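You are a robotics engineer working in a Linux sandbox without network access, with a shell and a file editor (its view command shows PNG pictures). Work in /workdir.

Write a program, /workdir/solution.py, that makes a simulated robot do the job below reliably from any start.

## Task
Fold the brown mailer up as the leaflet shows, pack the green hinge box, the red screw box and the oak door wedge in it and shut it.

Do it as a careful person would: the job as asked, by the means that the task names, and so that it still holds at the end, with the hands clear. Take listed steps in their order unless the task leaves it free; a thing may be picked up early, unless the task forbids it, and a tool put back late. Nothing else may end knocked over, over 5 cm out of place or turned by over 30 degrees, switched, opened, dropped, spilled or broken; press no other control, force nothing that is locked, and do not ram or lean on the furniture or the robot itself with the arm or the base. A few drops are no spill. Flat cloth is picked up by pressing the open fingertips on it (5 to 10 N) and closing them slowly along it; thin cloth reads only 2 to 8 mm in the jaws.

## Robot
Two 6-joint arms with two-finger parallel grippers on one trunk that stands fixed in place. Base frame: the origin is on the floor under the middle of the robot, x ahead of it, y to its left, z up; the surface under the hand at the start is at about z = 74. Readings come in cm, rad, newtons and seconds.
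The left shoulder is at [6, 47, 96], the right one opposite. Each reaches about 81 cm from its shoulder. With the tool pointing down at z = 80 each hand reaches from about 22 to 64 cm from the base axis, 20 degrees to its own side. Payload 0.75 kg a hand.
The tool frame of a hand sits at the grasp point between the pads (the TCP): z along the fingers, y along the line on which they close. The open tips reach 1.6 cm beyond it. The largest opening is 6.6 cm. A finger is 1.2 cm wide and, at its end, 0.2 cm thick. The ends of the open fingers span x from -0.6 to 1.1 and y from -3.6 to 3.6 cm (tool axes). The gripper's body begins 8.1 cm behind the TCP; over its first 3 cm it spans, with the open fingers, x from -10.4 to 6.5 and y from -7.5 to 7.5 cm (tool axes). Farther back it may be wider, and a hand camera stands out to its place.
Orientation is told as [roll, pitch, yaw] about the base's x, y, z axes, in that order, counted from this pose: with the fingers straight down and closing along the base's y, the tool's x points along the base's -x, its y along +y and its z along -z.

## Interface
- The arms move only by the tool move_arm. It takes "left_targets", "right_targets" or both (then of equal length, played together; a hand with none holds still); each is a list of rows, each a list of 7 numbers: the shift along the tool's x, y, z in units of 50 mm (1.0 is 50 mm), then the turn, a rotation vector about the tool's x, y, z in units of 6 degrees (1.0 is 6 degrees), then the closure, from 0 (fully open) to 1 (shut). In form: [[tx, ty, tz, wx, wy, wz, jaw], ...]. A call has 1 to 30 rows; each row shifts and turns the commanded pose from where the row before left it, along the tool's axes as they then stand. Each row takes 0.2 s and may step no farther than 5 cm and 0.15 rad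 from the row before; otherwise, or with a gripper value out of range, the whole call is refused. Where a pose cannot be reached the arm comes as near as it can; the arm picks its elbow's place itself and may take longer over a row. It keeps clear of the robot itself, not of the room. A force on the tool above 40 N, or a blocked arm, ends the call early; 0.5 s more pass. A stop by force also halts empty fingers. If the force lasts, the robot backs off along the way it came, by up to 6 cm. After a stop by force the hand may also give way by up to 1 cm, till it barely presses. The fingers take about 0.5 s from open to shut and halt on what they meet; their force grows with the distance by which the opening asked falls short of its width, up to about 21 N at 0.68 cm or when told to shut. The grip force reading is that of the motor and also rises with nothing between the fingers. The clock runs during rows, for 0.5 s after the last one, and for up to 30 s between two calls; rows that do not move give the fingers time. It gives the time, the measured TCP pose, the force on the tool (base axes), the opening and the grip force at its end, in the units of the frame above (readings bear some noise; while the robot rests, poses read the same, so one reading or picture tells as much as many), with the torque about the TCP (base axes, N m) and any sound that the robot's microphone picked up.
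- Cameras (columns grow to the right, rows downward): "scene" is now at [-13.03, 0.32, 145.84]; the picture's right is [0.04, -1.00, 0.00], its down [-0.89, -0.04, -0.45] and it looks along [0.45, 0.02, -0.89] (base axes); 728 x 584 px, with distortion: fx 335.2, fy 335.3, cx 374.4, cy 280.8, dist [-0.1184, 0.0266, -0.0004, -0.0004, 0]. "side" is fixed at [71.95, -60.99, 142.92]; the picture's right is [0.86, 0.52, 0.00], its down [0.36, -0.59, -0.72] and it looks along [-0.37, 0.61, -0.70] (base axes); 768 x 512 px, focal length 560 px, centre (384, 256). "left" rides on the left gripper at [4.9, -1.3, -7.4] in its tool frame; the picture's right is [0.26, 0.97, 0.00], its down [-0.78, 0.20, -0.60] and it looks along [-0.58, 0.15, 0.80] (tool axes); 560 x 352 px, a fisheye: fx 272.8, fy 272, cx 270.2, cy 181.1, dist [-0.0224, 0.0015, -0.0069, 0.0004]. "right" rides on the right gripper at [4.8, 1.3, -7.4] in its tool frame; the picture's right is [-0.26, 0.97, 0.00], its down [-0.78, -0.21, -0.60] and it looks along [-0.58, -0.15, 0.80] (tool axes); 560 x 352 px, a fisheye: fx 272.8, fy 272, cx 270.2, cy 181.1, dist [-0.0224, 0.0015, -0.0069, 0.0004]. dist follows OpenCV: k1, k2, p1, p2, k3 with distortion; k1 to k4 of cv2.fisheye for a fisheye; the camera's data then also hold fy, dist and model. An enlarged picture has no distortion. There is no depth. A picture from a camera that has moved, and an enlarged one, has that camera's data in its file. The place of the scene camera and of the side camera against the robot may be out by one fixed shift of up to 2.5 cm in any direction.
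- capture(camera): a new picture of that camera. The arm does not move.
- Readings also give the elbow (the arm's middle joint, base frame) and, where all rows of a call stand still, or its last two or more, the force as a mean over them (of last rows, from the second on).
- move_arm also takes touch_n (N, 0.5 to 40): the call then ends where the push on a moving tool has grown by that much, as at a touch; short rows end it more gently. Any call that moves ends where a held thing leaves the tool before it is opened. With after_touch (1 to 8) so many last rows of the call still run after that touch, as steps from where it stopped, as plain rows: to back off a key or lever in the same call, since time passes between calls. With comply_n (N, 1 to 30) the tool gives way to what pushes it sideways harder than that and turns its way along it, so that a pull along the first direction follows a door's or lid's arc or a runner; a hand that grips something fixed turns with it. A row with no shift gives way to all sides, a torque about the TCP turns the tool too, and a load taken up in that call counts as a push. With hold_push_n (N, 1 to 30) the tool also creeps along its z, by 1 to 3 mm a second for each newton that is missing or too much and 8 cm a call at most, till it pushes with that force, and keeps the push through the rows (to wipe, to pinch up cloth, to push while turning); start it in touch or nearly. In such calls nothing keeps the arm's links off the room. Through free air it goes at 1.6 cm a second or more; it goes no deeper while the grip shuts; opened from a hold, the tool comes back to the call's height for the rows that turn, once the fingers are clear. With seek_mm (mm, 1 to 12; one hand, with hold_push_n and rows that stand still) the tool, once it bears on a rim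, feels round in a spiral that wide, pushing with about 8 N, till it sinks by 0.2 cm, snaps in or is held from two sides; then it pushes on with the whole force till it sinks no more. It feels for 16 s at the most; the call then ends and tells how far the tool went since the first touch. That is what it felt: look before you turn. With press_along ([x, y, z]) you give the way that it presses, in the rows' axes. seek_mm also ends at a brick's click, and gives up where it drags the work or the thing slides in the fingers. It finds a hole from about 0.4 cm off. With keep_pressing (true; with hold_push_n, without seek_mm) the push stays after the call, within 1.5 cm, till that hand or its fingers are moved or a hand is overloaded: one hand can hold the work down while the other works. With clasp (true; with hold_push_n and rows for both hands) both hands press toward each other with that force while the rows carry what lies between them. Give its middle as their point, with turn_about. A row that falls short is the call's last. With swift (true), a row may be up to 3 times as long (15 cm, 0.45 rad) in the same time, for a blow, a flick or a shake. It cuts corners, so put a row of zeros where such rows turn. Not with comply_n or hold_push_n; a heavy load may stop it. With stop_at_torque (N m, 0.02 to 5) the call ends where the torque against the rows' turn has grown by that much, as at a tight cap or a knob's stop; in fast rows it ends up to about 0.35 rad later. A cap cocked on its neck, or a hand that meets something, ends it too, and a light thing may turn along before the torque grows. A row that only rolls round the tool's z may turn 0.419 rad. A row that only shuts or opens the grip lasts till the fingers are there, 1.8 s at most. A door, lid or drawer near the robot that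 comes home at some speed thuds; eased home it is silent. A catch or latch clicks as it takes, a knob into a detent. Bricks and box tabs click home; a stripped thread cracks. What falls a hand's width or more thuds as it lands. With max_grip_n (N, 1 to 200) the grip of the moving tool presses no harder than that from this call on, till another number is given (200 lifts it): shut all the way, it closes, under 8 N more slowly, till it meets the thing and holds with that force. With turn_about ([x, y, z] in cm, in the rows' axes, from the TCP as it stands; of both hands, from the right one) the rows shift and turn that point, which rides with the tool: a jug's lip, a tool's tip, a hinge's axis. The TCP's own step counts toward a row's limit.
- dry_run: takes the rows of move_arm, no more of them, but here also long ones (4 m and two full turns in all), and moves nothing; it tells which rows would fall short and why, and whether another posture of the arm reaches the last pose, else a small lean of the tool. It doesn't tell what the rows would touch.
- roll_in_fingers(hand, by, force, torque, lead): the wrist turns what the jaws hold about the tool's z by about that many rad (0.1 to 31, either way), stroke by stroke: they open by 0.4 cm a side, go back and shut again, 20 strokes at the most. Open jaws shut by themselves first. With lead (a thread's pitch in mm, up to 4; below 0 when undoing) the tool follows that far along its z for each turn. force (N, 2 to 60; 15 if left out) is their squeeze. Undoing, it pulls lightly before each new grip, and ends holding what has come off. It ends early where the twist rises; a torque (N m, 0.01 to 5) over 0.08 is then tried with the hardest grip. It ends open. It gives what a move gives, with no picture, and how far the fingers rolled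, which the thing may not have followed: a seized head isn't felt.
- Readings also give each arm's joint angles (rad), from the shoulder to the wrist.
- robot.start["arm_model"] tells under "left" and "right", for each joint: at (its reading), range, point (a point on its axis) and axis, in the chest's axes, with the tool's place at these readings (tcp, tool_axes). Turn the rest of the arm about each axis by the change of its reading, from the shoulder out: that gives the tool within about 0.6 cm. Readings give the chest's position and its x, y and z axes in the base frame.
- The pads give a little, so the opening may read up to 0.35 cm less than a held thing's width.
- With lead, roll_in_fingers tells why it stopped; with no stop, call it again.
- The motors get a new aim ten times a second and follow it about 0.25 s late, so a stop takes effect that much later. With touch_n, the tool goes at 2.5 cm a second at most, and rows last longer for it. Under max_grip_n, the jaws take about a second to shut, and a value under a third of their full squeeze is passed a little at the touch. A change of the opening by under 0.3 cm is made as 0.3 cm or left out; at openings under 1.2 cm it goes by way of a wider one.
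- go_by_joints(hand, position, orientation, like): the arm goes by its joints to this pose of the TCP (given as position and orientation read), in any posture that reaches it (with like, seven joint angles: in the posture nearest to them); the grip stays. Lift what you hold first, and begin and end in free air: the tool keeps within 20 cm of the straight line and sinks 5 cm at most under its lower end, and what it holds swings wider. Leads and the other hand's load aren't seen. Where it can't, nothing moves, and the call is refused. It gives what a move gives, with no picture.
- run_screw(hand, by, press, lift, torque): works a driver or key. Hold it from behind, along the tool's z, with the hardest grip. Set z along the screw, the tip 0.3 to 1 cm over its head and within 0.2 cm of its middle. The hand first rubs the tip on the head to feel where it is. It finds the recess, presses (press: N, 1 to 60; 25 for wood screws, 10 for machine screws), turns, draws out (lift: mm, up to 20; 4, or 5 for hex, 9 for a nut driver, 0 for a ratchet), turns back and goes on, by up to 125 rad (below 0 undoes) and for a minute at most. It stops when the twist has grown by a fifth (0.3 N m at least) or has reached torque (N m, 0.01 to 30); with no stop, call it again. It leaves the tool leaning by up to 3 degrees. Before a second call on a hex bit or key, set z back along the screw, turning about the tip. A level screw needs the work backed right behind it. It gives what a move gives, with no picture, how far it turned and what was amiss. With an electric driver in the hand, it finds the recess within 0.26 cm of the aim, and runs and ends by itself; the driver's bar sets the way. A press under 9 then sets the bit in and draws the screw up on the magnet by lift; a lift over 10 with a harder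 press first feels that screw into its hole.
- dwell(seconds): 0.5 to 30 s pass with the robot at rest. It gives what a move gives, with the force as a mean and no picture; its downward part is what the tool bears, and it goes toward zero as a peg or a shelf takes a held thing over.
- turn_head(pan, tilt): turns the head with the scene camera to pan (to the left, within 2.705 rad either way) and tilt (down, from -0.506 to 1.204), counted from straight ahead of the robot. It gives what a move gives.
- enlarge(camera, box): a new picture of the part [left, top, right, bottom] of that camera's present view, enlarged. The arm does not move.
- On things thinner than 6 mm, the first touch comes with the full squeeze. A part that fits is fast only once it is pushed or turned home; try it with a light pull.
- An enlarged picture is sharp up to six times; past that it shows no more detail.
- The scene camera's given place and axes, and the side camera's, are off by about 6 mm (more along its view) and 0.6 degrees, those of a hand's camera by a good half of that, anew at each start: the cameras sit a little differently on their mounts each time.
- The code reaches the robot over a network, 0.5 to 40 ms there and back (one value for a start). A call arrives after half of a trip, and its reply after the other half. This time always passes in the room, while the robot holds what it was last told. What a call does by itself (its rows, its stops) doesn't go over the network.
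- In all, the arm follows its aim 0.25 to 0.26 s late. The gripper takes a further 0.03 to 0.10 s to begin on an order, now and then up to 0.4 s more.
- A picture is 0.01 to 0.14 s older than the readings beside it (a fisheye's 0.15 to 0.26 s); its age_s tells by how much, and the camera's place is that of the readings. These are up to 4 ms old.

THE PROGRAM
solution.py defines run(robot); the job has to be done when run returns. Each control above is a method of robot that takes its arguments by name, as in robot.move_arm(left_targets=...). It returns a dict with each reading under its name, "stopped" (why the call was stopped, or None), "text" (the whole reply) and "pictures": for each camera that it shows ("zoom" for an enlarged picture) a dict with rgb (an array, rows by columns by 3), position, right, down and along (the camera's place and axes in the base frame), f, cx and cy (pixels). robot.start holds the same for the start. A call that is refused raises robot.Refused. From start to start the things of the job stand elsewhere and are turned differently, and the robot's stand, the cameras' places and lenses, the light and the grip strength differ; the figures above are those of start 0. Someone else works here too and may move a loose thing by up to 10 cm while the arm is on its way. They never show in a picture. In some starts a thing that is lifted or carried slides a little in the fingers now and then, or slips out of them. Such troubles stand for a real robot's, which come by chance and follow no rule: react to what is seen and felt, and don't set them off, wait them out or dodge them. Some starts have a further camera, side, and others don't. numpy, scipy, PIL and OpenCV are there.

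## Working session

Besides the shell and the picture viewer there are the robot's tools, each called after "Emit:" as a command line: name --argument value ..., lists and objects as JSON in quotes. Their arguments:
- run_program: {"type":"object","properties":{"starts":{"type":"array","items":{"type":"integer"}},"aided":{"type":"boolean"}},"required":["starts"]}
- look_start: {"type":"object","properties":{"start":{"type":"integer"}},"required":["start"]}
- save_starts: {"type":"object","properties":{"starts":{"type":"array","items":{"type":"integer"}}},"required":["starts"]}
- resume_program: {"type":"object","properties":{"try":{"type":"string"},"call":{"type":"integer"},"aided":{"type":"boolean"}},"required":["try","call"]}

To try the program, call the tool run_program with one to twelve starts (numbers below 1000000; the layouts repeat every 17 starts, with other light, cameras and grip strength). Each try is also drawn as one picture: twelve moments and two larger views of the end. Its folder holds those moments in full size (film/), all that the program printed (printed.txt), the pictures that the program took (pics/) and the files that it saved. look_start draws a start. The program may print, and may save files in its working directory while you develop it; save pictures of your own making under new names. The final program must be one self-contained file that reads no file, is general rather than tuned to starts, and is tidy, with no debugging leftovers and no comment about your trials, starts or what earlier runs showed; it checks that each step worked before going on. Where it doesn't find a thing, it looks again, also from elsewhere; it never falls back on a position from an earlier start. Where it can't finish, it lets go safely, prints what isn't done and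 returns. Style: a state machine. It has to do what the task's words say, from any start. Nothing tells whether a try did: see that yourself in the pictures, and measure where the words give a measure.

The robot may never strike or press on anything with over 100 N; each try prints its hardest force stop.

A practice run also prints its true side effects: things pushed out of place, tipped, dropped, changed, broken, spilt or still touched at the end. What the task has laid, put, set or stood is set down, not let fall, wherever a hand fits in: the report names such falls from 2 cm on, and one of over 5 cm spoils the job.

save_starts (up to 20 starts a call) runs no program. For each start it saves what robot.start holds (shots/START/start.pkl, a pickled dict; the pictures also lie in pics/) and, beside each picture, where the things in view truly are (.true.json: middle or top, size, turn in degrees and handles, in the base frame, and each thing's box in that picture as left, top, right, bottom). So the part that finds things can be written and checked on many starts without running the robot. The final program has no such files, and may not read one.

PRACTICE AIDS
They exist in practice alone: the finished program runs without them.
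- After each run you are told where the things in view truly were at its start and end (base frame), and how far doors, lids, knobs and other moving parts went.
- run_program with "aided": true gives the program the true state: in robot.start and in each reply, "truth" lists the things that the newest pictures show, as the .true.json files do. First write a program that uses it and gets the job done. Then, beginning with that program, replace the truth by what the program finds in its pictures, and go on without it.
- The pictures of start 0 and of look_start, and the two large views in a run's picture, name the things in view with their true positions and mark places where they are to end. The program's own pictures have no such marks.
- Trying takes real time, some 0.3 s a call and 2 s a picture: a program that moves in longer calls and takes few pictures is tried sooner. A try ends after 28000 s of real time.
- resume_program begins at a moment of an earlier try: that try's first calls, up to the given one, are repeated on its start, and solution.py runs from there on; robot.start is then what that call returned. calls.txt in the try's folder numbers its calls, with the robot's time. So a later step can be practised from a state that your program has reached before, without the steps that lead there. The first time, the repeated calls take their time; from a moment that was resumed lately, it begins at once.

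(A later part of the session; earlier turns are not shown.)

```bash
cd /workdir && sed -n 286,306p src/p9_job.py; cat src/p0_head.py src/p1_arm.py
```

```text
    def square_walls(self):
        """Push both long walls upright again, or their ears stand too high for the inner walls to roll over."""
        def back(angle, force=0):
            tip, _ = on_panel("back wall", {"back wall": angle}, 7.8, FLOOR_Y + 4.6, 0.45)
            return Spot(tip, aim(196, 19), push=FRONT * force)

        def front(angle, force=0):
            tip, _ = on_panel("front wall", {"front wall": angle}, 6.3, -FLOOR_Y - 5.2, 0.3)
            return Spot(tip, aim(125, 45), push=-FRONT * force)

        behind = back(min(self.mailer.folds["back wall"], 82) - 14)
        before = front(min(self.mailer.folds["front wall"], 82) - 16).moved(1, 0, 1)
        self.hold(RIGHT, Spot(vec(0, -1, CARD), aim(-90, 100), 4), 14, 8.5, behind.moved(9, 1, 1))
        self.move({LEFT: [behind, back(88, 1), back(101, 3.5)]})
        self.body.dwell(4)
        self.move({LEFT: [back(88), back(70), back(70).moved(9, 1, 1)]})
        self.expect({"back wall": 88})
        self.travel({LEFT: before})
        self.move({LEFT: [front(85, 1), front(99, 3)]})
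        self.body.dwell(4)
"""Fold a roll-end mailer, pack three things in it and shut it, with two arms.

Lengths are in cm, forces in N, angles in degrees unless they are joint angles.
The mailer's own frame has its origin under the middle of its floor, X along
its long side, Y toward the lid and z up from the table.
"""
import heapq
import itertools
import re
from collections import Counter, namedtuple
from functools import cached_property, lru_cache

import cv2
import numpy as np
from scipy.ndimage import map_coordinates
from scipy.optimize import least_squares
from scipy.spatial import cKDTree
from scipy.spatial.transform import Rotation

LEFT, RIGHT = "left", "right"
HANDS = (LEFT, RIGHT)
OTHER = {LEFT: RIGHT, RIGHT: LEFT}
SIGN = {LEFT: -1, RIGHT: 1}
TABLE_Z = 74.0


class Trouble(Exception):
    """A step did not come out as it should."""


# --------------------------------------------------------------------------
# Geometry
# --------------------------------------------------------------------------

def vec(*values):
    return np.array(values, float)


UP, OUTWARD, FRONT = vec(0, 0, 1), vec(1, 0, 0), vec(0, -1, 0)


def unit(v):
    return np.asarray(v, float) / np.linalg.norm(v)


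def sin(degrees):
    return np.sin(np.radians(degrees))


def cos(degrees):
    return np.cos(np.radians(degrees))


def wrap(degrees, period=360):
    return (degrees + period / 2) % period - period / 2


def slope(degrees):
    """The direction that rises by an angle from X toward z."""
    return vec(cos(degrees), 0, sin(degrees))


def ramp(rows, step, start=None):
    """The rows of a table, filled in at even steps of its first column."""
    rows = np.array(rows, float)
    marks = np.r_[np.arange(rows[0, 0] if start is None else start, rows[-1, 0], step), rows[-1, 0]]
    return np.array([np.interp(marks, rows[:, 0], column) for column in rows.T]).T


def rot(rotvec):
    """Rotation matrix of a rotation vector in radians."""
    angle = np.linalg.norm(rotvec)
    if angle < 1e-12:
        return np.eye(3)
    x, y, z = np.asarray(rotvec, float) / angle
    cross = np.array([[0, -z, y], [z, 0, -x], [-y, x, 0]])
    return np.eye(3) + np.sin(angle) * cross + (1 - np.cos(angle)) * cross @ cross


def unrot(matrix):
    return Rotation.from_matrix(matrix).as_rotvec()


def about_x(degrees):
    return rot([np.radians(degrees), 0, 0])


def about_y(degrees):
    return rot([0, np.radians(degrees), 0])


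def about_z(degrees):
    return rot([0, 0, np.radians(degrees)])


def aim(azimuth, pitch, roll=0):
    """Tool axes for fingers that point along an azimuth and down by a pitch.

    With no roll the jaws close along a level line.
    """
    level = np.array([[0, 0, 1], [0, 1, 0], [-1, 0, 0]], float)
    return about_z(azimuth) @ about_y(pitch) @ level @ about_z(roll)
# --------------------------------------------------------------------------
# Arms
# --------------------------------------------------------------------------

JOINTS = [0, 1, 3, 4, 5, 6]
FULL_GAP = 6.59
TIP = 1.6
JOINT_SLACK = vec(3, 12, 9, 4, 4, 7) / 1000       # rad that friction leaves undone
JOINT_STIFFNESS = vec(75, 220, 150, 25, 100, 15)  # N m per rad
NO_PUSH = np.zeros(3)

# Where the TCP is to be, the opening of the jaws and the force that the tool is to exert.
Way = namedtuple("Way", "p R gap push")


class Arm:
    """One arm's kinematics, its calibration and what it was last told."""

    def __init__(self, name, start):
        model, chest = start["arm_model"][name], np.array(start["chest position"])
        self.name = name
        self.q_zero = np.array(model["at"])[JOINTS]
        self.points = np.array(model["point"])[JOINTS] + chest
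        self.axes = np.array([unit(model["axis"][j]) for j in JOINTS])
        self.limits = np.array(model["range"])[JOINTS]
        self.tcp = np.array(model["tcp"]) + chest
        self.tool = Rotation.from_matrix(np.array(model["tool_axes"]).T).as_matrix()
        self.offset, self.shift = np.zeros(6), np.zeros(3)
        self.gap = FULL_GAP
        self.read(start)
        self.restart()

    def read(self, reply):
        name = self.name
        self.q_read = np.array(reply[name + "_joint angles"])[JOINTS]
        turn = Rotation.from_euler("xyz", reply[name + "_orientation"]).as_matrix()
        self.pose_read = np.array(reply[name + "_position"]), turn @ np.diag([-1.0, 1, -1])
        self.width = reply[name + "_grip_width"]
        self.force = np.array(reply[name + "_contact_force"])

    def restart(self):
        """Take the measured pose as the commanded one, as the robot does after a stop."""
        self.command = self.pose_read
        self.q = self.q_read + self.offset
        self.slack, self.give = np.zeros(6), np.zeros(6)
        self.push = NO_PUSH

    def trim(self):
        """At rest in free air, take up the drift between the pose commanded and the one reached."""
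        drift = np.linalg.norm(self.pose()[0] - self.pose(self.q)[0])
        self.q = self.q + (self.q_read + self.offset - self.q) * np.clip(drift / 0.6, 0.4, 1)
        self.command = self.chain(self.q - self.offset + self.slack)[:2]

    def recalibrate(self, offset, shift):
        self.q = self.q + offset - self.offset
        self.offset, self.shift = offset, shift

    def chain(self, q):
        """TCP, tool axes, Jacobian and joint places by the robot's own model."""
        turn, shift, axes, places = np.eye(3), np.zeros(3), [], []
        for axis, point, angle in zip(self.axes, self.points, q - self.q_zero):
            axes.append(turn @ axis)
            places.append(turn @ point + shift)
            step = rot(axis * angle)
            shift, turn = shift + turn @ (point - step @ point), turn @ step
        p, axes, places = turn @ self.tcp + shift, np.array(axes), np.array(places)
        return p, turn @ self.tool, np.vstack([np.cross(axes, p - places).T, axes.T]), places

    def pose(self, q=None):
        """The true pose of the TCP at the given joint angles, or as it stands."""
        p, R = self.chain(self.q_read + self.offset if q is None else q)[:2]
        return p + self.shift, R

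    def solve(self, way, q, rounds=30):
        """Joint angles near q that reach a way point, or None."""
        weight = vec(1, 1, 1, 20, 20, 20)
        low, high = self.limits.T + self.offset + vec(0.02, -0.02)[:, None]
        for _ in range(rounds):
            p, R, jacobian, _ = self.chain(q)
            miss = np.r_[way.p - self.shift - p, unrot(way.R @ R.T)] * weight
            if np.abs(miss).max() < 3e-3:
                break
            jacobian = jacobian * weight[:, None]
            step = np.linalg.solve(jacobian.T @ jacobian + 0.05 * np.eye(6), jacobian.T @ miss)
            q = np.clip(q + step * min(1, 0.4 / np.abs(step).max()), low, high)
        return q if np.linalg.norm(miss) < 0.1 else None

    def posture(self, way):
        """Joint angles for a way point with the wrist bent the usual way, or None."""
        found = []
        for roll in (0, 1.4, -1.4):
            for spin in (0, 2, -2):
                q = self.solve(way, vec(0.8, 0.4, 1.7, roll, 0.9, spin), 50)
                if q is not None and q[4] > 0.1:
                    found.append(q)
            if found:
                return min(found, key=lambda q: abs(q[3]))
        return None

    def line(self, ways, step, turn_step):
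        """Joint angles, opening and push along straight lines through way points."""
        last, q, out = Way(*self.pose(self.q), self.gap, self.push), self.q, []
        for way in ways:
            turn = unrot(way.R @ last.R.T)
            count = max(1, int(np.ceil(max(np.linalg.norm(way.p - last.p) / step,
                                           np.linalg.norm(turn) / turn_step))))
            for part in np.arange(1, count + 1) / count:
                q = self.solve(Way(last.p + (way.p - last.p) * part, rot(turn * part) @ last.R, 0, 0), q)
                if q is None:
                    raise Trouble(f"the {self.name} hand cannot reach {np.round(way.p)}")
                out.append((q, last.gap + (way.gap - last.gap) * part, last.push + (way.push - last.push) * part))
            last = way
        return out

    def swing(self, postures, gap):
        """The same along straight lines in joint space."""
        out, last = [], self.q
        for goal in postures:
            count = max(1, int(np.abs(goal - last).max() / 0.14))
            while True:
                qs = np.linspace(last, goal, count + 1)
                poses = [self.pose(q) for q in qs]
                if all(np.linalg.norm(a[0] - b[0]) < 3.8 and np.linalg.norm(unrot(a[1] @ b[1].T)) < 0.12
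                       for a, b in zip(poses, poses[1:])):
                    break
                count += 1 + count // 6
            out += [(q, gap, NO_PUSH) for q in qs[1:]]
            last = goal
        return out

    def rows(self, q, gap, push, last):
        """Rows of move_arm that bring the true joints to q, allowing for friction and the push."""
        give = self.chain(q)[2][:3].T @ push / 100 / JOINT_STIFFNESS
        self.slack = np.clip(self.slack + 2 * (q + give - self.q - self.give), -JOINT_SLACK, JOINT_SLACK)
        self.q, self.push, self.give = q, push, give
        if last or abs(gap - self.gap) > 0.35:
            self.gap = gap
        p, R = self.chain(q - self.offset + self.slack + give)[:2]
        p0, R0 = self.command
        shift, turn = R0.T @ (p - p0), unrot(R0.T @ R)
        self.command = p, R
        count = int(max(np.linalg.norm(shift) / 4.9, np.linalg.norm(turn) / 0.148)) + 1
        closure = float(np.clip(1 - self.gap / FULL_GAP, 0, 1))
        return [[*(rot(-turn * k / count) @ shift / count / 5).tolist(),
                 *(np.degrees(turn) / count / 6).tolist(), closure] for k in range(count)]


class Body:
    """Both arms and the cameras."""

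    def __init__(self, robot):
        self.robot = robot
        self.arms = {hand: Arm(hand, robot.start) for hand in HANDS}
        self.clicks = 0

    def note(self, reply):
        self.clicks += str(reply.get("heard")).count("click")
        for arm in self.arms.values():
            if arm.name + "_joint angles" in reply:
                arm.read(reply)
        return reply

    def play(self, paths, **options):
        """Play joint paths of one or both arms together; a stop is trouble.

        Card slides off a finger as it folds, which ends a call too; then the rest is played.
        """
        length = max(len(path) for path in paths.values())
        rows, steps = {hand: [] for hand in paths}, []
        for k in range(length):
            new = {hand: self.arms[hand].rows(*path[min(k, len(path) - 1)], k >= len(path) - 1)
                   for hand, path in paths.items()}
            count = max(len(part) for part in new.values())
            steps += [k] * count
            for hand, part in new.items():
                rows[hand] += part + [[0.0] * 6 + part[-1][6:]] * (count - len(part))
        for k in range(0, len(steps), 30):
            reply = self.note(self.robot.move_arm(**{h + "_targets": r[k:k + 30] for h, r in rows.items()}, **options))
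            stop = reply["stopped"]
            short = [hand for hand in paths if any(hand in key and "reach" in key for key in reply)]
            if not stop and not short:
                continue
            rest = {hand: [(arm.q, arm.gap, arm.push)] for hand, arm in self.arms.items()}
            for hand in HANDS if stop else paths:
                self.arms[hand].restart()
            if "left the tool" not in (stop or ""):
                raise Trouble(stop or f"the {short[0]} hand fell short")
            row = re.search(r"row (\d+)", stop)
            done = steps[min(k + (int(row[1]) if row else 30), len(steps) - 1)]
            return self.play(rest | {hand: path[min(done, len(path) - 1):] for hand, path in paths.items()}, **options)

    def move(self, ways, step=2.0, turn_step=0.1, **options):
        """Move hands along straight lines; ways holds a list of way points for each hand."""
        self.play({hand: self.arms[hand].line(points, step, turn_step) for hand, points in ways.items()}, **options)

    def grip(self, hand, gap, **options):
        arm = self.arms[hand]
        self.play({hand: [(arm.q, gap, arm.push)] * 2}, **options)

    def dwell(self, seconds):
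        self.note(self.robot.dwell(seconds=seconds))

    def picture(self, camera, box=None):
        if box is None:
            return self.note(self.robot.capture(camera=camera))["pictures"][camera]
        return self.note(self.robot.enlarge(camera=camera, box=[int(v) for v in box]))["pictures"]["zoom"]
```

```bash
cd /workdir && cat src/p7_sight.py src/p8_bench.py src/p6_table.py
```

```text
class Sight:
    """The calibrated cameras and what they find."""

    def __init__(self, body):
        self.body = body
        self.head_error = np.zeros(6)
        self.arm_errors = None
        self.whole = None

    def scene(self, mailer=None):
        """The head camera with a new picture: of the whole table, or enlarged round the mailer."""
        if mailer is None:
            self.whole = Camera(self.body.picture("scene")).moved(self.head_error)
            return self.whole
        pixels = self.whole.project(np.vstack(list(mailer.outlines().values())))
        box = np.clip([pixels.min(0) - 22, pixels.max(0) + 22], 0, self.whole.picture["rgb"].shape[1::-1])
        return Camera(self.body.picture("scene", box.ravel())).moved(self.head_error)

    def shot(self, hand):
        picture, arm = self.body.picture(hand), self.body.arms[hand]
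        return Shot(arm, arm.q_read, arm.pose_read, picture)

    def hand(self, hand):
        return hand_camera(self.shot(hand), self.arm_errors[hand])

    def search(self, mailer):
        """Look all over the table for the mailer, folded as it is thought to be."""
        camera = self.scene()
        match = Match(camera.picture, shrink=2)

        def overlap(x):
            return match.overlap(camera, mailer.moved_to(Place(*x)))

        grid = sorted(itertools.product(range(22, 60, 5), range(-30, 31, 5), range(-180, 180, 20)), key=overlap)
        x = max((climb(overlap, vec(*x), (2.5, 2.5, 10), 3) for x in grid[-6:]), key=overlap)
        found = mailer.moved_to(Place(*x))
        if overlap(x) < 0.55 * silhouette(camera, found, match.evidence.shape, match.shrink).sum():
            raise Trouble("the mailer is not to be seen")
        return self.track(found)

    def track(self, mailer):
        """The mailer's place as the head camera sees it."""
        return fit_place(View(self.scene(mailer), mailer), mailer)

    def inspect(self, mailer, fixed):
        """Its place and its folds as all three cameras see them."""
        views = [View(camera, mailer) for camera in (self.hand(LEFT), self.hand(RIGHT), self.scene(mailer))]
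        seen = fit_mailer(views, mailer, fixed)
        hits, wrong = np.sum([view.agreement(view.camera, seen) for view in views], 0)
        if hits < 100 or wrong > 0.5 * hits:
            raise Trouble("the mailer does not look as it should")
        return seen

    def calibrate(self, shots, blank):
        """Learn the errors of arms and cameras from pictures of the blank; gives its true place."""
        self.arm_errors, blank = fit_arms(shots, blank)
        for hand, arm in self.body.arms.items():
            arm.recalibrate(np.radians(self.arm_errors[hand][:6]), self.arm_errors[hand][12:])
        camera = self.scene(blank)
        _, self.head_error, _ = place_camera(Match(camera.picture), camera, blank, [0], np.repeat([1.5, 0.6], 3),
                                             (16, 10, 6, 4, 3))
        self.scene()
        return blank
# --------------------------------------------------------------------------
# Hands at the mailer
# --------------------------------------------------------------------------

WIDE = 6.5
SQUARE = -90                                                   # the yaw at which the lid lies away from the robot
FLOOR_HOLD = Spot(vec(2, -1.9, CARD), aim(180, 74), 1.4)
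EDGE_HOLD = Spot(vec(8.9, 1.5, CARD), aim(180, 43), 2)
WATCH = Spot(vec(25, -2, 17), aim(180, 72), FULL_GAP)


def both(spots):
    return {hand: spots for hand in HANDS}


class Bench:
    """Moves told in the mailer's frame, and the knowledge of where it is."""

    def __init__(self, robot):
        self.body = Body(robot)
        self.arms, self.room, self.sight = self.body.arms, Room(self.body), Sight(self.body)

    @property
    def mailer(self):
        return self.room.mailer

    def expect(self, folds):
        self.room.mailer = self.mailer.folded(folds)

    def glance(self):
        """Find the mailer's place anew while the hands are at it."""
        self.room.mailer = self.sight.track(self.mailer)

    def inspect(self):
        """Stand back and see how the mailer lies and is folded."""
        for _ in range(3):
            before = self.mailer
            self.travel(both(WATCH), Place(np.clip(before.x, 33, 44), np.clip(before.y, -8, 8), SQUARE))
            self.body.dwell(0.5)
            for arm in self.arms.values():
                arm.trim()
            self.room.mailer = self.sight.inspect(before, self.hidden_folds())
            if self.mailer.near(before, 2.5, 10):
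                break

    def stand_aside(self):
        self.room.travel({hand: parked(hand, (28, 46, 97)) for hand in HANDS})

    def search(self):
        """Clear the view and look all over the table for the mailer."""
        self.stand_aside()
        self.room.mailer = self.sight.search(self.mailer)
        self.inspect()

    def spot(self, hand, finger=None, measured=False):
        return self.mailer.spot(self.arms[hand], finger, measured)

    def move(self, spots, step=1.0, turn_step=0.1, frame=None, **options):
        """Move hands along straight lines through a list of spots each."""
        frame = frame or self.mailer
        self.body.move({hand: [frame.way(spot, hand) for spot in path] for hand, path in spots.items()},
                       step, turn_step, **options)

    def travel(self, spots, frame=None):
        self.room.travel({hand: (frame or self.mailer).way(spot, hand) for hand, spot in spots.items()})

    def approach(self, spots, frame=None):
        """Travel to the mailer and make sure that it is still there."""
        before = self.mailer
        self.travel(spots, frame)
        self.glance()
        if not self.mailer.near(before, 1.5, 6):
            raise Trouble("the mailer has been moved")

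    def land(self, spots, frame=None):
        """Lower fingertips till they bear on something; gives the spots at the heights reached."""
        frame, landed = frame or self.mailer, {}
        spots = {hand: spot.moved(0, 0, max(-1.05 * spot.axes[2, 0], 0.5 * spot.axes[2, 0])) for hand, spot in spots.items()}
        self.move({hand: [spot.moved(0, 0, 1)] for hand, spot in spots.items()}, 1.5, frame=frame)
        for depth in (0.45, 0.9, 1.35):
            self.move({hand: [spots[hand].moved(0, 0, -depth)] for hand in spots if hand not in landed}, 0.5, frame=frame)
            for hand, spot in spots.items():
                height = frame.spot(self.arms[hand], spot.finger, measured=True).tip[2]
                if hand not in landed and height > spot.tip[2] - depth + 0.35:
                    landed[hand] = spot.at_height(height)
            if len(landed) == len(spots):
                break
        if any(hand not in landed or abs(landed[hand].tip[2] - spot.tip[2]) > 0.9 for hand, spot in spots.items()):
            raise Trouble("the fingertips did not meet what they should")
        return landed

    def hold(self, hand, spot, force, above, ready, to_land=None):
        """Press the mailer down with one hand, the other standing ready or landing as well."""
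        self.approach({hand: spot.moved(0, 0, above), OTHER[hand]: ready})
        landed = self.land({hand: spot} | ({OTHER[hand]: to_land} if to_land else {}))
        self.move({hand: [landed[hand].pushing(0, 0, -force)]})
        self.glance()
        return landed

    def let_go(self, hand, *shift):
        spot = self.spot(hand)
        self.move({hand: [spot, spot.moved(0, 0, 0.8), spot.moved(*shift)]}, 2.0)

    def drag(self, spot, start, goal):
        """Slide the mailer under both hands, which go from one frame to another."""
        self.approach(both(spot.moved(0, 0, 4)), start)
        pressed = {hand: [spot.pushing(0, 0, -7)] for hand, spot in self.land(both(spot), start).items()}
        self.move(pressed, frame=start)
        turn = wrap(goal.yaw - start.yaw)
        frames = [Place(*(start.origin + (goal.origin - start.origin) * part)[:2], start.yaw + turn * part)
                  for part in np.linspace(0, 1, 2 + int(abs(turn) / 8))]
        paths = {hand: [frame.way(pressed[hand][0], hand) for frame in frames] for hand in HANDS}
        self.body.move({hand: [way._replace(push=way.push + 4 * unit(way.p - last.p)) for last, way in zip(path, path[1:])]
                        for hand, path in paths.items()}, 1.0, 0.05)
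        self.move({hand: [pressed[hand][0].pushing(0, 0, 0), spot.moved(0, 0, 4)] for hand in HANDS}, 2.0, frame=goal)
        x, y, _ = goal.origin + about_z(turn) @ (self.mailer.origin - start.origin)
        self.room.mailer = self.mailer.moved_to(Place(x, y, self.mailer.yaw + turn))

    def lift_edge(self, hand, holder, above, hinge, outward, length, axes, top):
        """Crease a panel that lies flat: the outer finger leans on its edge and takes it up by friction.

        The other hand holds the blank against that, and still does so at the end.
        """
        def at(angle, inward=0, upward=0, beyond=-0.3):
            tip = hinge + (length + beyond) * (outward * cos(angle) + UP * sin(angle))
            return Spot(tip, axes, WIDE, outward, UP * upward - outward * inward)

        other, outside = OTHER[hand], at(0, beyond=0.8)
        landed = self.hold(other, holder, 16, above, outside.moved(0, 0, 3), outside)
        hinge, held = hinge + UP * landed[hand].tip[2], self.spot(other)

        def against(force):
            return held._replace(push=0.4 * force * outward * [-1, 1, 1] - 16 * UP)

        seating = [(5, -2), (6, 0), (6, 0), (6, 0), (4, -4), (4, -5), (7, -3)]
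        self.move({hand: [at(0, *push) for push in seating], other: [against(push[0]) for push in seating]}, 0.4)
        angles = np.r_[1.5, 4, np.arange(7, top + 1, 6)]
        forces = 7 / np.maximum(cos(angles), 0.72)
        self.move({hand: [at(angle, force * cos(angle), min(angle / 15, 1.5) - 0.8 * force * sin(angle))
                          for angle, force in zip(angles, forces)]}, 0.7)
        self.body.dwell(4)
        self.move({hand: [at(top - 10, 4), at(top - 20, 2), at(top - 30), at(0, beyond=2).moved(0, 0, 2.5)],
                   other: [against(0)]})
        return landed[hand].tip[2]
# --------------------------------------------------------------------------
# What else is on the table
# --------------------------------------------------------------------------

# colour: the mask that shows it; size: length, width and the heights of its two ends; slot: its X in the box.
Item = namedtuple("Item", "name colour size slot")
ITEMS = (Item("green hinge box", "green", (8.2, 4.2, 1.8, 1.8), -4.6),
         Item("oak door wedge", "card", (8.6, 3.0, 1.9, 0.2), 5.1),
         Item("red screw box", "red", (5.8, 3.6, 1.8, 1.8), 0.55))


def item_corners(item, place):
    length, width, *heights = item.size
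    corners = [(end * length / 2, side * width / 2, z)
               for end, height in zip((-1, 1), heights) for side in (-1, 1) for z in (0, height)]
    return corners @ place.axes.T + place.origin


class TopView:
    """A picture redrawn as if all in it lay flat on the table; rows run along x and columns along y."""

    CORNER, SIZE, SCALE = vec(10, -66), (90, 132), 5

    def __init__(self, camera, mailer):
        self.camera, colours = camera, Colours(camera.picture["rgb"])
        self.x, self.y = np.indices(np.multiply(self.SIZE, self.SCALE)) / self.SCALE + self.CORNER[:, None, None]
        pixels = camera.project(np.stack([self.x, self.y, np.full_like(self.x, TABLE_Z)], -1)).reshape(*self.x.shape, 2)
        self.table, card, green, red = (sample(mask, pixels) > 0.4
                                        for mask in (colours.table, colours.card, colours.green, colours.red))
        self.mailer = self.grown(sum(self.cover(outline) for outline in mailer.outlines().values()), 0.8)
        card = cv2.morphologyEx((card & ~self.mailer).astype(np.uint8), cv2.MORPH_OPEN, np.ones((5, 5))) > 0
        self.masks = {"green": green, "red": red, "card": card}

    def grown(self, mask, distance):
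        return cv2.distanceTransform((mask == 0).astype(np.uint8), cv2.DIST_L2, 3) <= distance * self.SCALE

    def cover(self, points):
        """The part of the view that a convex thing hides."""
        eye = self.camera.place
        flat = eye[:2] + (points - eye)[:, :2] * ((eye[2] - TABLE_Z) / np.maximum(eye[2] - points[:, 2:], 0.5))
        hull = cv2.convexHull(np.round((flat - self.CORNER)[:, ::-1] * self.SCALE * 16).astype(np.int32))
        return cv2.fillConvexPoly(np.zeros(self.x.shape, np.uint8), hull, 1, shift=4) > 0

    def blobs(self, mask):
        """Connected parts of a mask, the largest first."""
        count, labels, stats, _ = cv2.connectedComponentsWithStats(mask.astype(np.uint8))
        return [labels == k for k in sorted(range(1, count), key=lambda k: -stats[k, cv2.CC_STAT_AREA])[:12]]

    def near_edge(self):
        """The x from which on the table is seen."""
        bare = (self.table | self.mailer).sum(1) < 55 * self.SCALE
        return self.x[bare & (self.x[:, 0] < 35), 0].max(initial=self.CORNER[0])

    def leaflet_foot(self):
        """The x at which the leaflet stands, from the brown drawings low on it."""
        drawings = self.masks["card"] & (self.x > 52) & (np.abs(self.y) < 40)
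        return min((self.x[blob].min() for blob in self.blobs(drawings) if blob.sum() > 48 * self.SCALE ** 2),
                   default=80) - 2.5

    def find(self, item, region):
        """Where an item lies within a region of the view, or None. Parts of it may be hidden."""
        mask = self.masks[item.colour] & region
        area = item.size[0] * item.size[1] * self.SCALE ** 2
        best, best_score = None, 0.25 * area
        for blob in self.blobs(self.grown(mask, 0.8))[:5]:
            hull = cv2.convexHull(cv2.findNonZero((blob & mask).astype(np.uint8)))
            solid = cv2.fillConvexPoly(np.zeros(mask.shape, np.uint8), hull, 1) > 0
            if not 0.25 * area < solid.sum() < 3.5 * area:
                continue
            evidence = np.where(solid, 1, -self.table.astype(np.int8))

            def score(x):
                covered = evidence[self.cover(item_corners(item, Place(*x)))]
                return covered.sum() - 0.1 * len(covered) - np.sum(solid) + np.sum(covered > 0)

            starts = sorted((vec(self.x[solid].mean(), self.y[solid].mean(), yaw) for yaw in range(0, 360, 20)), key=score)
            x = max((climb(score, start, (0.8, 0.8, 8), 3) for start in starts[-3:]), key=score)
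            if score(x) > best_score:
                best, best_score = Place(*x), score(x)
        return best
```

```bash
cd /workdir && cat harness.py && cat edit.py && grep -n "robot\b" src/*.py && cat src/p3_room.py
```

```text
"""Development harness: loads src/p*.py into one namespace, counts calls, checkpoints, dry runs."""
import glob,pickle,sys,types,os,copy
import numpy as np
S=types.ModuleType('S'); sys.modules['S']=S
for f in sorted(glob.glob('/workdir/src/p*.py')): exec(compile(open(f).read(),f,'exec'),S.__dict__)
globals().update({k:v for k,v in S.__dict__.items() if not k.startswith('__')})
np.set_printoptions(precision=2,suppress=True,linewidth=200)
OFF6={'left':np.radians([1.52,1.15,-1.28,-4.35,0.06,1.9]),'right':np.radians([0.51,-1.16,1.42,0.95,-3.31,1.96])}
SH={'left ':'l','right ':'r','outer wall':'O','inner wall':'I','wall top':'T','front ear':'FE','back ear':'BE','lid wing':'W','front wall':'F','back wall':'B','tuck flap':'TK'}
def short(n):
    for a,c in SH.items(): n=n.replace(a,c)
    return n
class Spy:
    """Wraps the robot: counts calls, keeps the truth."""
    def __init__(s,robot,n=0):
        s.r=robot; s.start=robot.start; s.n=n; s.truth={}; s.Refused=getattr(robot,'Refused',Exception); s.log=[]; s.upd(robot.start)
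    def upd(s,r):
        s.last=r
        if 't' in r: s.t=r['t']
        for t in r.get('truth') or []: s.truth[t['name'].replace('brown mailer ','')]=t
        s.seen={t['name'].replace('brown mailer ','') for t in r.get('truth') or []}
    def __getattr__(s,k):
        f=getattr(s.r,k)
        def g(**kw):
            r=f(**kw); s.n+=1; s.upd(r)
            for key in r:
                if 'sound' in key or 'hear' in key or 'reach' in key: print('   *',s.n,key,r[key])
            if 0 and any(w in r.get('text','').lower() for w in ('click','sound','thud','heard')): print('   * TEXT',[l for l in r['text'].split('\n') if any(w in l.lower() for w in ('click','sound','thud','heard'))])
            if r.get('stopped'): print('   *',s.n,r['stopped'][:90])
            return r
        return g
    def mailer(s):
        m=s.truth['brown mailer']; b=s.truth.get('back wall')
        yaw=m['yaw']
        ax=[t['axis'] for k,t in s.truth.items() if k in s.seen and k in('back wall','lid','tuck flap')]
        if ax: yaw=np.degrees(np.arctan2(ax[0][1],ax[0][0]))
        return Mailer(m['centre'][0],m['centre'][1],yaw,{k:t['now'] for k,t in s.truth.items() if 'now' in t})
    def ang(s):
        a=' '.join(f"{short(k)}{'=' if k in s.seen else '~'}{t['now']:.0f}" for k,t in sorted(s.truth.items(),key=lambda x:short(x[0])) if 'now' in t and abs(t['now'])>1.5 and not (abs(t['now']-90)<1.5 and short(k)[0] in 'lr' and short(k)[1:]!='W' and 'lid'!=k))
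        m=s.truth.get('brown mailer')
        return a+(f" |{m['centre']} {m['yaw']:.0f} t{m['tilt']}" if m else '')
# ---- clearance model
def boxpts(x,y,z,n=3):
    return np.array([(a,b,c) for a in np.linspace(*x,n) for b in np.linspace(*y,n if y[1]-y[0]<8 else 9) for c in np.linspace(*z,n)])
def grip_pts(hand,gap):
    out={}; f=[]
    zs=np.linspace(1.6,-7,13)
    for z in zs:
        xl=np.interp(-z,[-1.6,5.2,7],[-0.5,-2.7,-2]); xh=np.interp(-z,[-1.6,3.5,5,7],[0.5,1.55,2.75,1.8])
        yo=np.interp(-z,[-1.6,3.4,5.5],[0.15,2.3,2.55]); yi=np.interp(-z,[-1.6,6.5],[0,0.65])
        f+=[(x,s*(y+gap/2),z) for x in (xl,xh) for y in (yi,yo) for s in (1,-1)]
    f=np.array(f); out['tip']=f[f[:,2]>0]; out['finger']=f[f[:,2]<=0]
    out['rail']=boxpts((-1.8,1.8),(-7.5,7.5),(-9.8,-7))
    s=SIGN[hand]; out['cube']=boxpts((3.8,6.1),(1.3*s-1.2,1.3*s+1.2),(-8.7,-6.7))
    out['d405']=np.vstack([boxpts((-10.4,-6),(-2.1,2.1),(-13.7,-9.2),6),boxpts((-6,-2),(-1.5,1.5),(-13,-10.5),5)])
    out['motor']=np.vstack([boxpts((-2.2,2.8),(-3,3),(-15,-9.8)),boxpts((-2.5,3.7),(-3,3),(-22,-15),6)])
    return out
def arm_pts(arm,q,gap):
    p,R,Jm,P=arm.chain(q); out={k:v@R.T+p for k,v in grip_pts(arm.name,gap).items()}
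    ring=boxpts((-2.2,2.2),(-2.2,2.2),(-2.2,2.2),2)
    out['forearm']=np.vstack([ring+P[2]+(P[4]-P[2])*t for t in np.linspace(0,1,10)])
    return out
def poly_dist(P,turn,shift,outline):
    L=(P-shift)@turn; c=outline[:,:2].astype(np.float32)
    a=c[None]; b=np.roll(c,-1,0)[None]; x=L[:,None,:2]; d=b-a
    t=np.clip(((x-a)*d).sum(2)/(d*d).sum(2),0,1); e=np.linalg.norm(x-a-t[...,None]*d,axis=2).min(1)
    cr=((a[...,1]>x[...,1])!=(b[...,1]>x[...,1]))&(x[...,0]<d[...,0]*(x[...,1]-a[...,1])/(d[...,1]+1e-12)+a[...,0])
    e[cr.sum(1)%2==1]=0
    return np.hypot(e,L[:,2]-0.15)-0.15
def clear(arms,qs,gaps,M=None,foot=62,ignore=()):
    from scipy.spatial import cKDTree
    res={}; pts={h:arm_pts(arms[h],qs[h],gaps[h]) for h in qs}
    for h in pts:
        for k,P in pts[h].items():
            n=h[0]+'.'+k
            if k not in('tip','finger'): res[n,'table']=P[:,2].min()-74
            dx,dz=P[:,0]-17.5,P[:,2]-83
            res[n,'deck']=np.where((dx>0)&(dz>0),np.hypot(dx,dz),np.maximum(dx,dz)).min()
            res[n,'leaflet']=np.maximum((foot-P[:,0])*cos(30)+(P[:,2]-74)*sin(30),P[:,1]-14).min()
            if M is not None:
                for name,(t,s) in M.frames().items():
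                    if k in('tip',) or any(i in name for i in ignore): continue
                    if abs(t[2,2])>0.999 and abs(s[2]-74)<0.05: continue
                    res[n,short(name)]=poly_dist(P,t,s,PANELS[name].outline).min()
    if len(pts)==2:
        T=cKDTree(np.vstack(list(pts['right'].values())))
        for k,P in pts['left'].items(): res['l.'+k,'right arm']=T.query(P)[0].min()-0.5
    return res
def report(res,lim=1.2):
    return ' '.join(f'{a}/{b}={v:.1f}' for (a,b),v in sorted(res.items(),key=lambda x:x[1]) if v<lim)
def start_of(n): return pickle.load(open(f'/workdir/shots/{n}/start.pkl','rb'))
def arms_of(n=6): s=start_of(n); return {h:Arm(h,s) for h in HANDS}
def probe(M,ways,lim=1.2,foot=62,ignore=(),arms=arms_of(),tag=''):
    qs={h:arms[h].posture(w) for h,w in ways.items()}
    if any(q is None for q in qs.values()): print(tag,'NO POSTURE',qs); return
    print(tag,*[f'{h[0]}{q}' for h,q in qs.items()],report(clear(arms,qs,{h:w.gap for h,w in ways.items()},M,foot,ignore),lim))
def _mailer(s):
    m=s.truth['brown mailer']; yaw=m['yaw']
    ys=[np.degrees(np.arctan2(t['axis'][1],t['axis'][0])) for k,t in s.truth.items() if k in s.seen and k in('back wall','lid','tuck flap')]
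    pv={k:np.array(t['pivot']) for k,t in s.truth.items() if k in s.seen and k.endswith('outer wall')}
    if len(pv)==2: d=pv['right outer wall']-pv['left outer wall']; ys.append(np.degrees(np.arctan2(d[1],d[0])))
    yaw+=np.clip(np.mean([wrap(y-yaw) for y in ys]+[0]),-0.5,0.5)
    return Mailer(m['centre'][0],m['centre'][1],yaw,{k:t['now'] for k,t in s.truth.items() if 'now' in t})
Spy.mailer=_mailer
def sub(f,a,b):
    f=f if '/' in f or f.endswith('.py') else [p for p in __import__('glob').glob(f'/workdir/src/{f}*.py')][0]
    s=open(f).read(); assert s.count(a)==1,(f,a,s.count(a)); open(f,'w').write(s.replace(a,b))
src/p1_arm.py:42:        """Take the measured pose as the commanded one, as the robot does after a stop."""
src/p1_arm.py:59:        """TCP, tool axes, Jacobian and joint places by the robot's own model."""
src/p1_arm.py:151:    def __init__(self, robot):
src/p1_arm.py:152:        self.robot = robot
src/p1_arm.py:153:        self.arms = {hand: Arm(hand, robot.start) for hand in HANDS}
src/p1_arm.py:178:            reply = self.note(self.robot.move_arm(**{h + "_targets": r[k:k + 30] for h, r in rows.items()}, **options))
src/p1_arm.py:201:        self.note(self.robot.dwell(seconds=seconds))
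src/p1_arm.py:205:            return self.note(self.robot.capture(camera=camera))["pictures"][camera]
src/p1_arm.py:206:        return self.note(self.robot.enlarge(camera=camera, box=[int(v) for v in box]))["pictures"]["zoom"]
src/p3_room.py:5:DECK_X, DECK_Z = 17.5, 83.0   # front edge and top of the robot's own deck
src/p8_bench.py:6:SQUARE = -90                                                   # the yaw at which the lid lies away from the robot
src/p8_bench.py:19:    def __init__(self, robot):
src/p8_bench.py:20:        self.body = Body(robot)
src/p9_job.py:37:    def __init__(self, robot):
src/p9_job.py:38:        super().__init__(robot)
src/p9_job.py:118:        self.body.note(self.body.robot.turn_head(pan=0.2 * (0, 1, -1)[tries % 3], tilt=0.95))
src/p9_job.py:147:        """Turn and slide the flat blank till its lid points away from the robot."""
# --------------------------------------------------------------------------
# Keeping clear
# --------------------------------------------------------------------------

DECK_X, DECK_Z = 17.5, 83.0   # front edge and top of the robot's own deck
LEAFLET_LEAN = 30
MARGIN = 1.8
LEAST_WIDTH = 0.8             # jaws that shut further than this hold none of the things


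def block(xs, ys, zs):
    """Points all through a box, no more than about 2.5 cm apart."""
    grids = np.meshgrid(*(np.linspace(a, b, int((b - a) / 2.6) + 2) for a, b in (xs, ys, zs)))
    return np.stack(grids, -1).reshape(-1, 3)


def finger_points():
    back = np.linspace(0, 8.6, 6)
    spans = np.interp(back, [0, 6.8, 8.6], [-0.5, -2.7, -2]), np.interp(back, [0, 5.1, 6.6, 8.6], [0.6, 1.6, 2.8, 1.8])
    faces = np.interp(back, [0, 8.1], [0, 0.65]), np.interp(back, [0, 5, 7.1], [0.15, 2.3, 2.55])
    return np.vstack([np.c_[x, y, TIP - back] for x in spans for y in faces])


FINGER = finger_points()
GRIPPER = {hand: np.vstack([block((-1.8, 1.8), (-7.5, 7.5), (-9.8, -7)),
                            block((3.8, 6.1), (1.3 * s - 1.2, 1.3 * s + 1.2), (-8.7, -6.7)),
                            block((-10.4, -6), (-2.1, 2.1), (-13.7, -9.2)),
                            block((-6, -3.5), (-1.2, 1.2), (-13, -10.5)),
                            block((-2.5, 3.5), (-3, 3), (-22, -11))]) for hand, s in SIGN.items()}
LOAD = block((-4.6, 4.6), (-2.1, 2.1), (0, 2.1)) @ about_y(16)
FOREARM = block((-1.2, 1.2), (-1.2, 1.2), (-1.2, 1.2)) * 2


def arm_points(arm, q, gap):
    """Points on the fingers, what they hold, the gripper and the forearm."""
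    p, R, _, joints = arm.chain(q)
    loaded = arm.gap == 0 and arm.width > LEAST_WIDTH
    finger = FINGER + [0, (arm.width if loaded else gap) / 2, 0]
    tool = np.vstack([finger, finger * [1, -1, 1], GRIPPER[arm.name], LOAD if loaded else finger]) @ R.T + p
    return np.vstack([tool, *(FOREARM + spot for spot in np.linspace(joints[2], joints[4], 8))]) + arm.shift


def deck_distance(points):
    ahead, above = points[:, 0] - DECK_X, points[:, 2] - DECK_Z
    return np.where((ahead > 0) & (above > 0), np.hypot(ahead, above), np.maximum(ahead, above)).min()


def panel_distance(points, outline):
    """The least distance of points from a panel, both as in the flat blank."""
    low, high = outline.min(0) - 3, outline.max(0) + 3
    points = points[((points > low) & (points < high)).all(1)]
    polygon = outline[:, :2].astype(np.float32)
    return min((np.hypot(min(0, cv2.pointPolygonTest(polygon, (x, y), True)), z - CARD / 2)
                for x, y, z in points.tolist()), default=3)


class Room:
    """What the arms have to keep clear of, and ways round it."""

    def __init__(self, body):
        self.body = body
        self.mailer = None
        self.leaflet_x = 60.0
        self.floor = TABLE_Z + 1.0

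    def clearance(self, points, panels, other):
        gaps = [deck_distance(points),
                points[:, 2].min() - self.floor,
                ((self.leaflet_x - points[:, 0]) * cos(LEAFLET_LEAN) + (points[:, 2] - TABLE_Z) * sin(LEAFLET_LEAN)).min(),
                other.query(points, distance_upper_bound=6)[0].min() - 1]
        gaps += [panel_distance((points - shift) @ turn, outline) for turn, shift, outline in panels]
        return np.minimum(gaps, MARGIN)

    def route(self, hand, goal, other_posture):
        """Postures that lead a hand to a way point through free air, or None."""
        arm, other = self.body.arms[hand], self.body.arms[OTHER[hand]]
        other = cKDTree(arm_points(other, other_posture, other.gap))
        panels = [(turn, shift, PANELS[name].outline) for name, (turn, shift) in self.mailer.frames().items()
                  if turn[2, 2] < 0.99 or abs(shift[2] - TABLE_Z) > 0.5] if self.mailer else []
        gap = max(arm.gap, goal.gap)

        def room_at(q):
            return self.clearance(arm_points(arm, q, gap), panels, other)

        nodes = [arm.q, arm.posture(goal), arm.posture(parked(hand))]
        if nodes[1] is None:
            raise Trouble(f"the {hand} arm has no posture for the next step")
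        outward = vec(0, -SIGN[hand], 0)
        for q in nodes[:2]:
            p, R = arm.pose(q)
            for shift in (-7 * R[:, 2], vec(0, 0, 7), vec(0, 0, 7) + 8 * outward, vec(0, 0, 4) + 16 * outward,
                          vec(-4, 0, 14), vec(-4, 0, 14) + 14 * outward):
                nodes.append(arm.solve(Way(p + shift, R, gap, NO_PUSH), q))
        nodes = [q for q in nodes if q is not None]
        rooms = [room_at(q) for q in nodes]
        tips = [arm.pose(q)[0] for q in nodes]

        def length(i, j):
            return np.linalg.norm(tips[i] - tips[j]) + 14 * np.abs(nodes[i] - nodes[j]).max()

        def free(i, j):
            least = np.minimum(rooms[i] if i < 2 else MARGIN, rooms[j] if j < 2 else MARGIN)
            least = least - np.clip(least / 4, 0.02, 0.3)
            return all((room_at(q) >= least).all()
                       for q in np.linspace(nodes[j], nodes[i], int(length(i, j) / 2) + 2)[:-1])

        queue, reached = [(0, [0])], set()
        while queue:
            cost, path = heapq.heappop(queue)
            if path[-1] in reached or len(path) > 1 and not free(*path[-2:]):
                continue
            if path[-1] == 1:
                return [nodes[k] for k in path[1:]]
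            reached.add(path[-1])
            for k in set(range(len(nodes))) - reached:
                heapq.heappush(queue, (cost + length(path[-1], k) + 3, path + [k]))
        return None

    def travel(self, goals):
        """Bring hands to way points through free air: together where that is safe, else in turn."""
        arms = self.body.arms
        for order in (list(goals), list(goals)[::-1]):
            postures, routes = {hand: arms[hand].q for hand in HANDS}, {}
            for hand in order:
                routes[hand] = self.route(hand, goals[hand], postures[OTHER[hand]])
                if routes[hand] is None:
                    break
                postures[hand] = routes[hand][-1]
            else:
                paths = {hand: arms[hand].swing(routes[hand], goals[hand].gap) for hand in order}
                for turn in [order] if self.apart(paths) else [[hand] for hand in order]:
                    self.body.play({hand: paths[hand] for hand in turn})
                return
        raise Trouble(f"no free way for the {' and '.join(goals)} hand")

    def apart(self, paths):
        """Whether two paths can be played at the same time."""
        for k in range(max(map(len, paths.values())) if len(paths) > 1 else 0):
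            left, right = (arm_points(self.body.arms[hand], *paths[hand][min(k, len(paths[hand]) - 1)][:2])
                           for hand in HANDS)
            if cKDTree(left).query(right)[0].min() < 3:
                return False
        return True


def parked(hand, tcp=(33, 36, 93)):
    return Way(tcp * vec(1, -SIGN[hand], 1), aim(0, 90), FULL_GAP, NO_PUSH)
```

```bash
cd /workdir && cat src/p2_card.py && sed -n 1,75p src/p4_eyes.py
```

```text
# --------------------------------------------------------------------------
# The mailer
# --------------------------------------------------------------------------

CARD = 0.3
FLOOR_X, FLOOR_Y = 9.58, 5.65
EAR_X, RIDGE_X, INNER_X, STRIP_X = 9.23, 15.89, 16.57, 22.7
LID_Y, TUCK_Y, END_Y = 11.94, 22.9, 28.8
WING_X, WING_END = 8.43, 13.84
WALL = 6.28

# A panel of the flat blank: the panel it hangs on, a point and the axis of its crease, and its outline.
Panel = namedtuple("Panel", "parent point axis outline")


def make_panels():
    def flip(outline, x, y):
        return [(u * x, v * y) for u, v in outline]

    def whole(half):
        return half + flip(half, -1, 1)[::-1]

    ear = [(EAR_X, 6.03), (14.2, 6.03), (14.47, 6.33), (14.47, 10.23), (12.0, 11.62), (EAR_X, 11.83)]
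    wing = [(WING_X, 12.26), (9.7, 12.45), (11.1, 13.35), (12.42, 14.82), (WING_END, 16.75), (WING_END, 20.36),
            (WING_X, 22.42)]
    inner = [(INNER_X, 5.42), (STRIP_X, 5.17), (STRIP_X, 4.03), (22.95, 3.9), (22.95, 2.03), (STRIP_X, 1.9)]
    panels = {
        "floor": (None, (0, 0), (0, 0), whole([(FLOOR_X, -FLOOR_Y), (FLOOR_X, FLOOR_Y)])),
        "front wall": ("floor", (0, -FLOOR_Y), (-1, 0),
                       whole([(EAR_X, -FLOOR_Y), (EAR_X, -12.05), (1.06, -12.05), (0.86, -11.4), (0.4, -11.04)])),
        "back wall": ("floor", (0, FLOOR_Y), (1, 0), whole([(EAR_X, FLOOR_Y), (EAR_X, LID_Y)])),
        "lid": ("back wall", (0, LID_Y), (1, 0), whole([(WING_X, LID_Y), (WING_X, TUCK_Y)])),
        "tuck flap": ("lid", (0, TUCK_Y), (1, 0),
                      whole([(8.0, TUCK_Y), (8.0, 26.75), (7.75, 27.75), (7.0, 28.5), (6.0, END_Y)])),
    }
    for hand, s in SIGN.items():
        for name, parent, x, outline in (
                ("front ear", "front wall", EAR_X, flip(ear, 1, -1)),
                ("back ear", "back wall", EAR_X, ear),
                ("lid wing", "lid", WING_X, wing),
                ("outer wall", "floor", FLOOR_X, [(FLOOR_X, -5.83), (RIDGE_X, -5.83), (RIDGE_X, 5.83), (FLOOR_X, 5.83)]),
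                ("wall top", f"{hand} outer wall", RIDGE_X,
                 [(RIDGE_X, -5.43), (INNER_X, -5.42), (INNER_X, 5.42), (RIDGE_X, 5.43)]),
                ("inner wall", f"{hand} wall top", INNER_X, inner + flip(inner, 1, -1)[::-1])):
            panels[f"{hand} {name}"] = (parent, (s * x, 0), (0, -s), flip(outline, s, 1))
    return {name: Panel(parent, vec(*point, CARD / 2), vec(*axis, 0), np.c_[outline, np.full(len(outline), CARD / 2)])
            for name, (parent, point, axis, outline) in panels.items()}


PANELS = make_panels()


@lru_cache(4096)
def hinged(name, angle):
    """The turn and shift of a panel that is folded by an angle."""
    fold = rot(PANELS[name].axis * np.radians(angle))
    return fold, PANELS[name].point - fold @ PANELS[name].point


class Spot(namedtuple("Spot", "tip axes gap finger push", defaults=(0.0, None, NO_PUSH))):
    """Where the fingertips are to be in a thing's frame, written for the right hand.

    With finger (a direction) the tip is that of the finger on that side, else the middle between both.
    """

    def moved(self, x, y, z):
        return self._replace(tip=self.tip + vec(x, y, z))

    def at_height(self, z):
        return self._replace(tip=vec(*self.tip[:2], z))

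    def backed(self, distance):
        return self._replace(tip=self.tip - distance * self.axes[:, 2])

    def pushing(self, x, y, z):
        return self._replace(push=vec(x, y, z))

    def opened(self, gap):
        return self._replace(gap=gap)


class Place:
    """A frame on the table."""

    def __init__(self, x, y, yaw):
        self.x, self.y, self.yaw = x, y, yaw
        self.origin, self.axes = vec(x, y, TABLE_Z), about_z(yaw)

    def near(self, other, distance, turn):
        return np.linalg.norm(self.origin - other.origin) < distance and abs(wrap(self.yaw - other.yaw)) < turn

    def way(self, spot, hand=RIGHT):
        """The way point for a spot, which is mirrored for the left hand."""
        side = 0 if spot.finger is None else np.sign(spot.axes[:, 1] @ spot.finger)
        tcp = spot.tip - spot.axes @ vec(0, side * spot.gap / 2, TIP)
        turn = self.axes * [SIGN[hand], 1, 1]
        return Way(self.origin + turn @ tcp, turn @ spot.axes * [1, SIGN[hand], 1], spot.gap, turn @ spot.push)

    def spot(self, arm, finger=None, measured=False):
        """The spot that an arm was sent to, or at which it is measured."""
        (p, R), gap = (arm.pose(), arm.width) if measured else (arm.pose(arm.q), arm.gap)
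        back = (self.axes * [SIGN[arm.name], 1, 1]).T
        axes = back @ R * [1, SIGN[arm.name], 1]
        side = 0 if finger is None else np.sign(axes[:, 1] @ finger)
        return Spot(back @ (p - self.origin) + axes @ vec(0, side * gap / 2, TIP), axes, arm.gap, finger)


class Mailer(Place):
    """Where the mailer lies and how far its creases are folded."""

    def __init__(self, x, y, yaw, folds=None):
        super().__init__(x, y, yaw)
        self.folds = {name: 0.0 for name in PANELS if name != "floor"} | dict(folds or {})

    def folded(self, folds):
        return Mailer(self.x, self.y, self.yaw, self.folds | folds)

    def moved_to(self, place):
        return Mailer(place.x, place.y, place.yaw, self.folds)

    def frames(self):
        """For each panel, the turn and shift that take it from the flat blank to the base frame."""
        return dict(zip(PANELS, zip(*self.placing)))

    @cached_property
    def placing(self):
        """The same as two arrays."""
        out = {"floor": (self.axes, self.origin)}
        for name, angle in self.folds.items():
            (turn, shift), (fold, step) = out[PANELS[name].parent], hinged(name, angle)
            out[name] = turn @ fold, shift + turn @ step
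        return tuple(map(np.array, zip(*out.values())))

    def outlines(self):
        return {name: PANELS[name].outline @ turn.T + shift for name, (turn, shift) in self.frames().items()}

    def lid_angle(self):
        """The lid's angle from the table behind the box: 90 upright, 180 shut."""
        return self.folds["back wall"] + self.folds["lid"]

    def side_flat(self, hand):
        """Whether a side lies too flat for a finger to get under its end."""
        return 2 * self.folds[f"{hand} outer wall"] + self.roll(hand) < 7

    def rolled(self, hand):
        return self.folds[f"{hand} outer wall"] > 78 and self.roll(hand) > 120

    def roll(self, hand):
        """How far an inner wall is turned from its outer wall: 180 when rolled over."""
        return self.folds[f"{hand} wall top"] + self.folds[f"{hand} inner wall"]


def on_panel(name, folds, x, y, under=0.0):
    """Where a point of the flat blank comes to in the mailer's frame, and how its panel is turned."""
    turn, shift = Mailer(0, 0, 0, folds).frames()[name]
    return turn @ vec(x, y, CARD / 2 - under) + shift - TABLE_Z * UP, turn
# --------------------------------------------------------------------------
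# Pictures
# --------------------------------------------------------------------------

class Camera:
    """A camera's place, its axes (as columns: right, down, along) and its lens."""

    def __init__(self, picture, place=None, axes=None):
        self.picture = picture
        self.place = np.array(picture["position"], float) if place is None else place
        self.axes = np.array([picture[key] for key in ("right", "down", "along")], float).T if axes is None else axes

    def moved(self, change):
        """The same camera, shifted (cm) and turned (a rotation vector in degrees)."""
        return Camera(self.picture, self.place + change[:3], rot(np.radians(change[3:6])) @ self.axes)

    def project(self, points):
        lens = self.picture
        x, y, z = ((np.reshape(points, (-1, 3)) - self.place) @ self.axes).T
        if lens.get("model") == "fisheye":
            radius = np.hypot(x, y) + 1e-9
            angle = np.minimum(np.arctan2(radius, z), 1.5)
            scale = angle * np.polyval([*lens["dist"][::-1], 1], angle ** 2) / radius
            x, y = x * scale, y * scale
        else:
            k1, k2, p1, p2, k3 = lens.get("dist", np.zeros(5))
            x, y = x / np.maximum(z, 1), y / np.maximum(z, 1)
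            square = np.minimum(x * x + y * y, 4)
            scale = np.polyval([k3, k2, k1, 1], square)
            x, y = (x * scale + 2 * p1 * x * y + p2 * (square + 2 * x * x),
                    y * scale + 2 * p2 * x * y + p1 * (square + 2 * y * y))
        return np.c_[lens["f"] * x + lens["cx"], lens.get("fy", lens["f"]) * y + lens["cy"]]


def sample(image, pixels):
    """Values of a picture at pixels between its own; zero outside it."""
    return map_coordinates(image, [pixels[..., 1], pixels[..., 0]], order=1, output=np.float32)


def touching(mask, seeds):
    """The connected parts of a mask that hold a seed."""
    labels = cv2.connectedComponents(mask.astype(np.uint8))[1]
    return np.isin(labels, labels[mask & seeds])


class Colours:
    """Which pixels of a picture show card, bare table, or the green or red of a box."""

    def __init__(self, rgb):
        smooth = cv2.GaussianBlur(rgb.astype(np.float32), (0, 0), 0.8)
        logs = np.log(smooth + 6)
        light, warmth, redness = logs.mean(2), logs[..., 0] - logs[..., 2], logs[..., 0] - logs[..., 1]
        top = np.percentile(light, 95)
        plain = (light > top - 0.3) & (warmth < np.median(warmth[light >= top]) + 0.15)
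        light, warmth, redness = light - top, warmth - np.median(warmth[plain]), redness - np.median(redness[plain])
        self.light, self.warmth, self.blue = light, warmth, smooth[..., 2]
        self.red = touching((redness > 0.12) & (redness > 0.72 * warmth) & (light > -2.2), redness > 0.42)
        self.green = touching((redness < -0.06) & (light > np.interp(redness, [-0.3, -0.06], [-2.2, -0.9])), redness < -0.22)
        self.card = (warmth > 0.19) & (redness > 0.03) & (light > -2.2) & ~self.red
        self.table = (warmth < 0.19) & (warmth > np.minimum(-0.25 - 0.25 * light, -0.05)) & (np.abs(redness) < 0.12) & (light > -0.85)


# --------------------------------------------------------------------------
# Matching the mailer's model to a picture
# --------------------------------------------------------------------------

def rim(outline, step, corners):
    """Points round an outline and its direction at each."""
    points, directions = [], []
    for a, b in zip(outline, np.roll(outline, -1, 0)):
        length = np.linalg.norm(b - a)
        count = int(length / step) + corners
        parts = (np.arange(count) + (0 if corners else 0.5)) / max(count, 1)
        points += [a + (b - a) * part for part in parts]
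        directions += [(b - a) / length] * count
```

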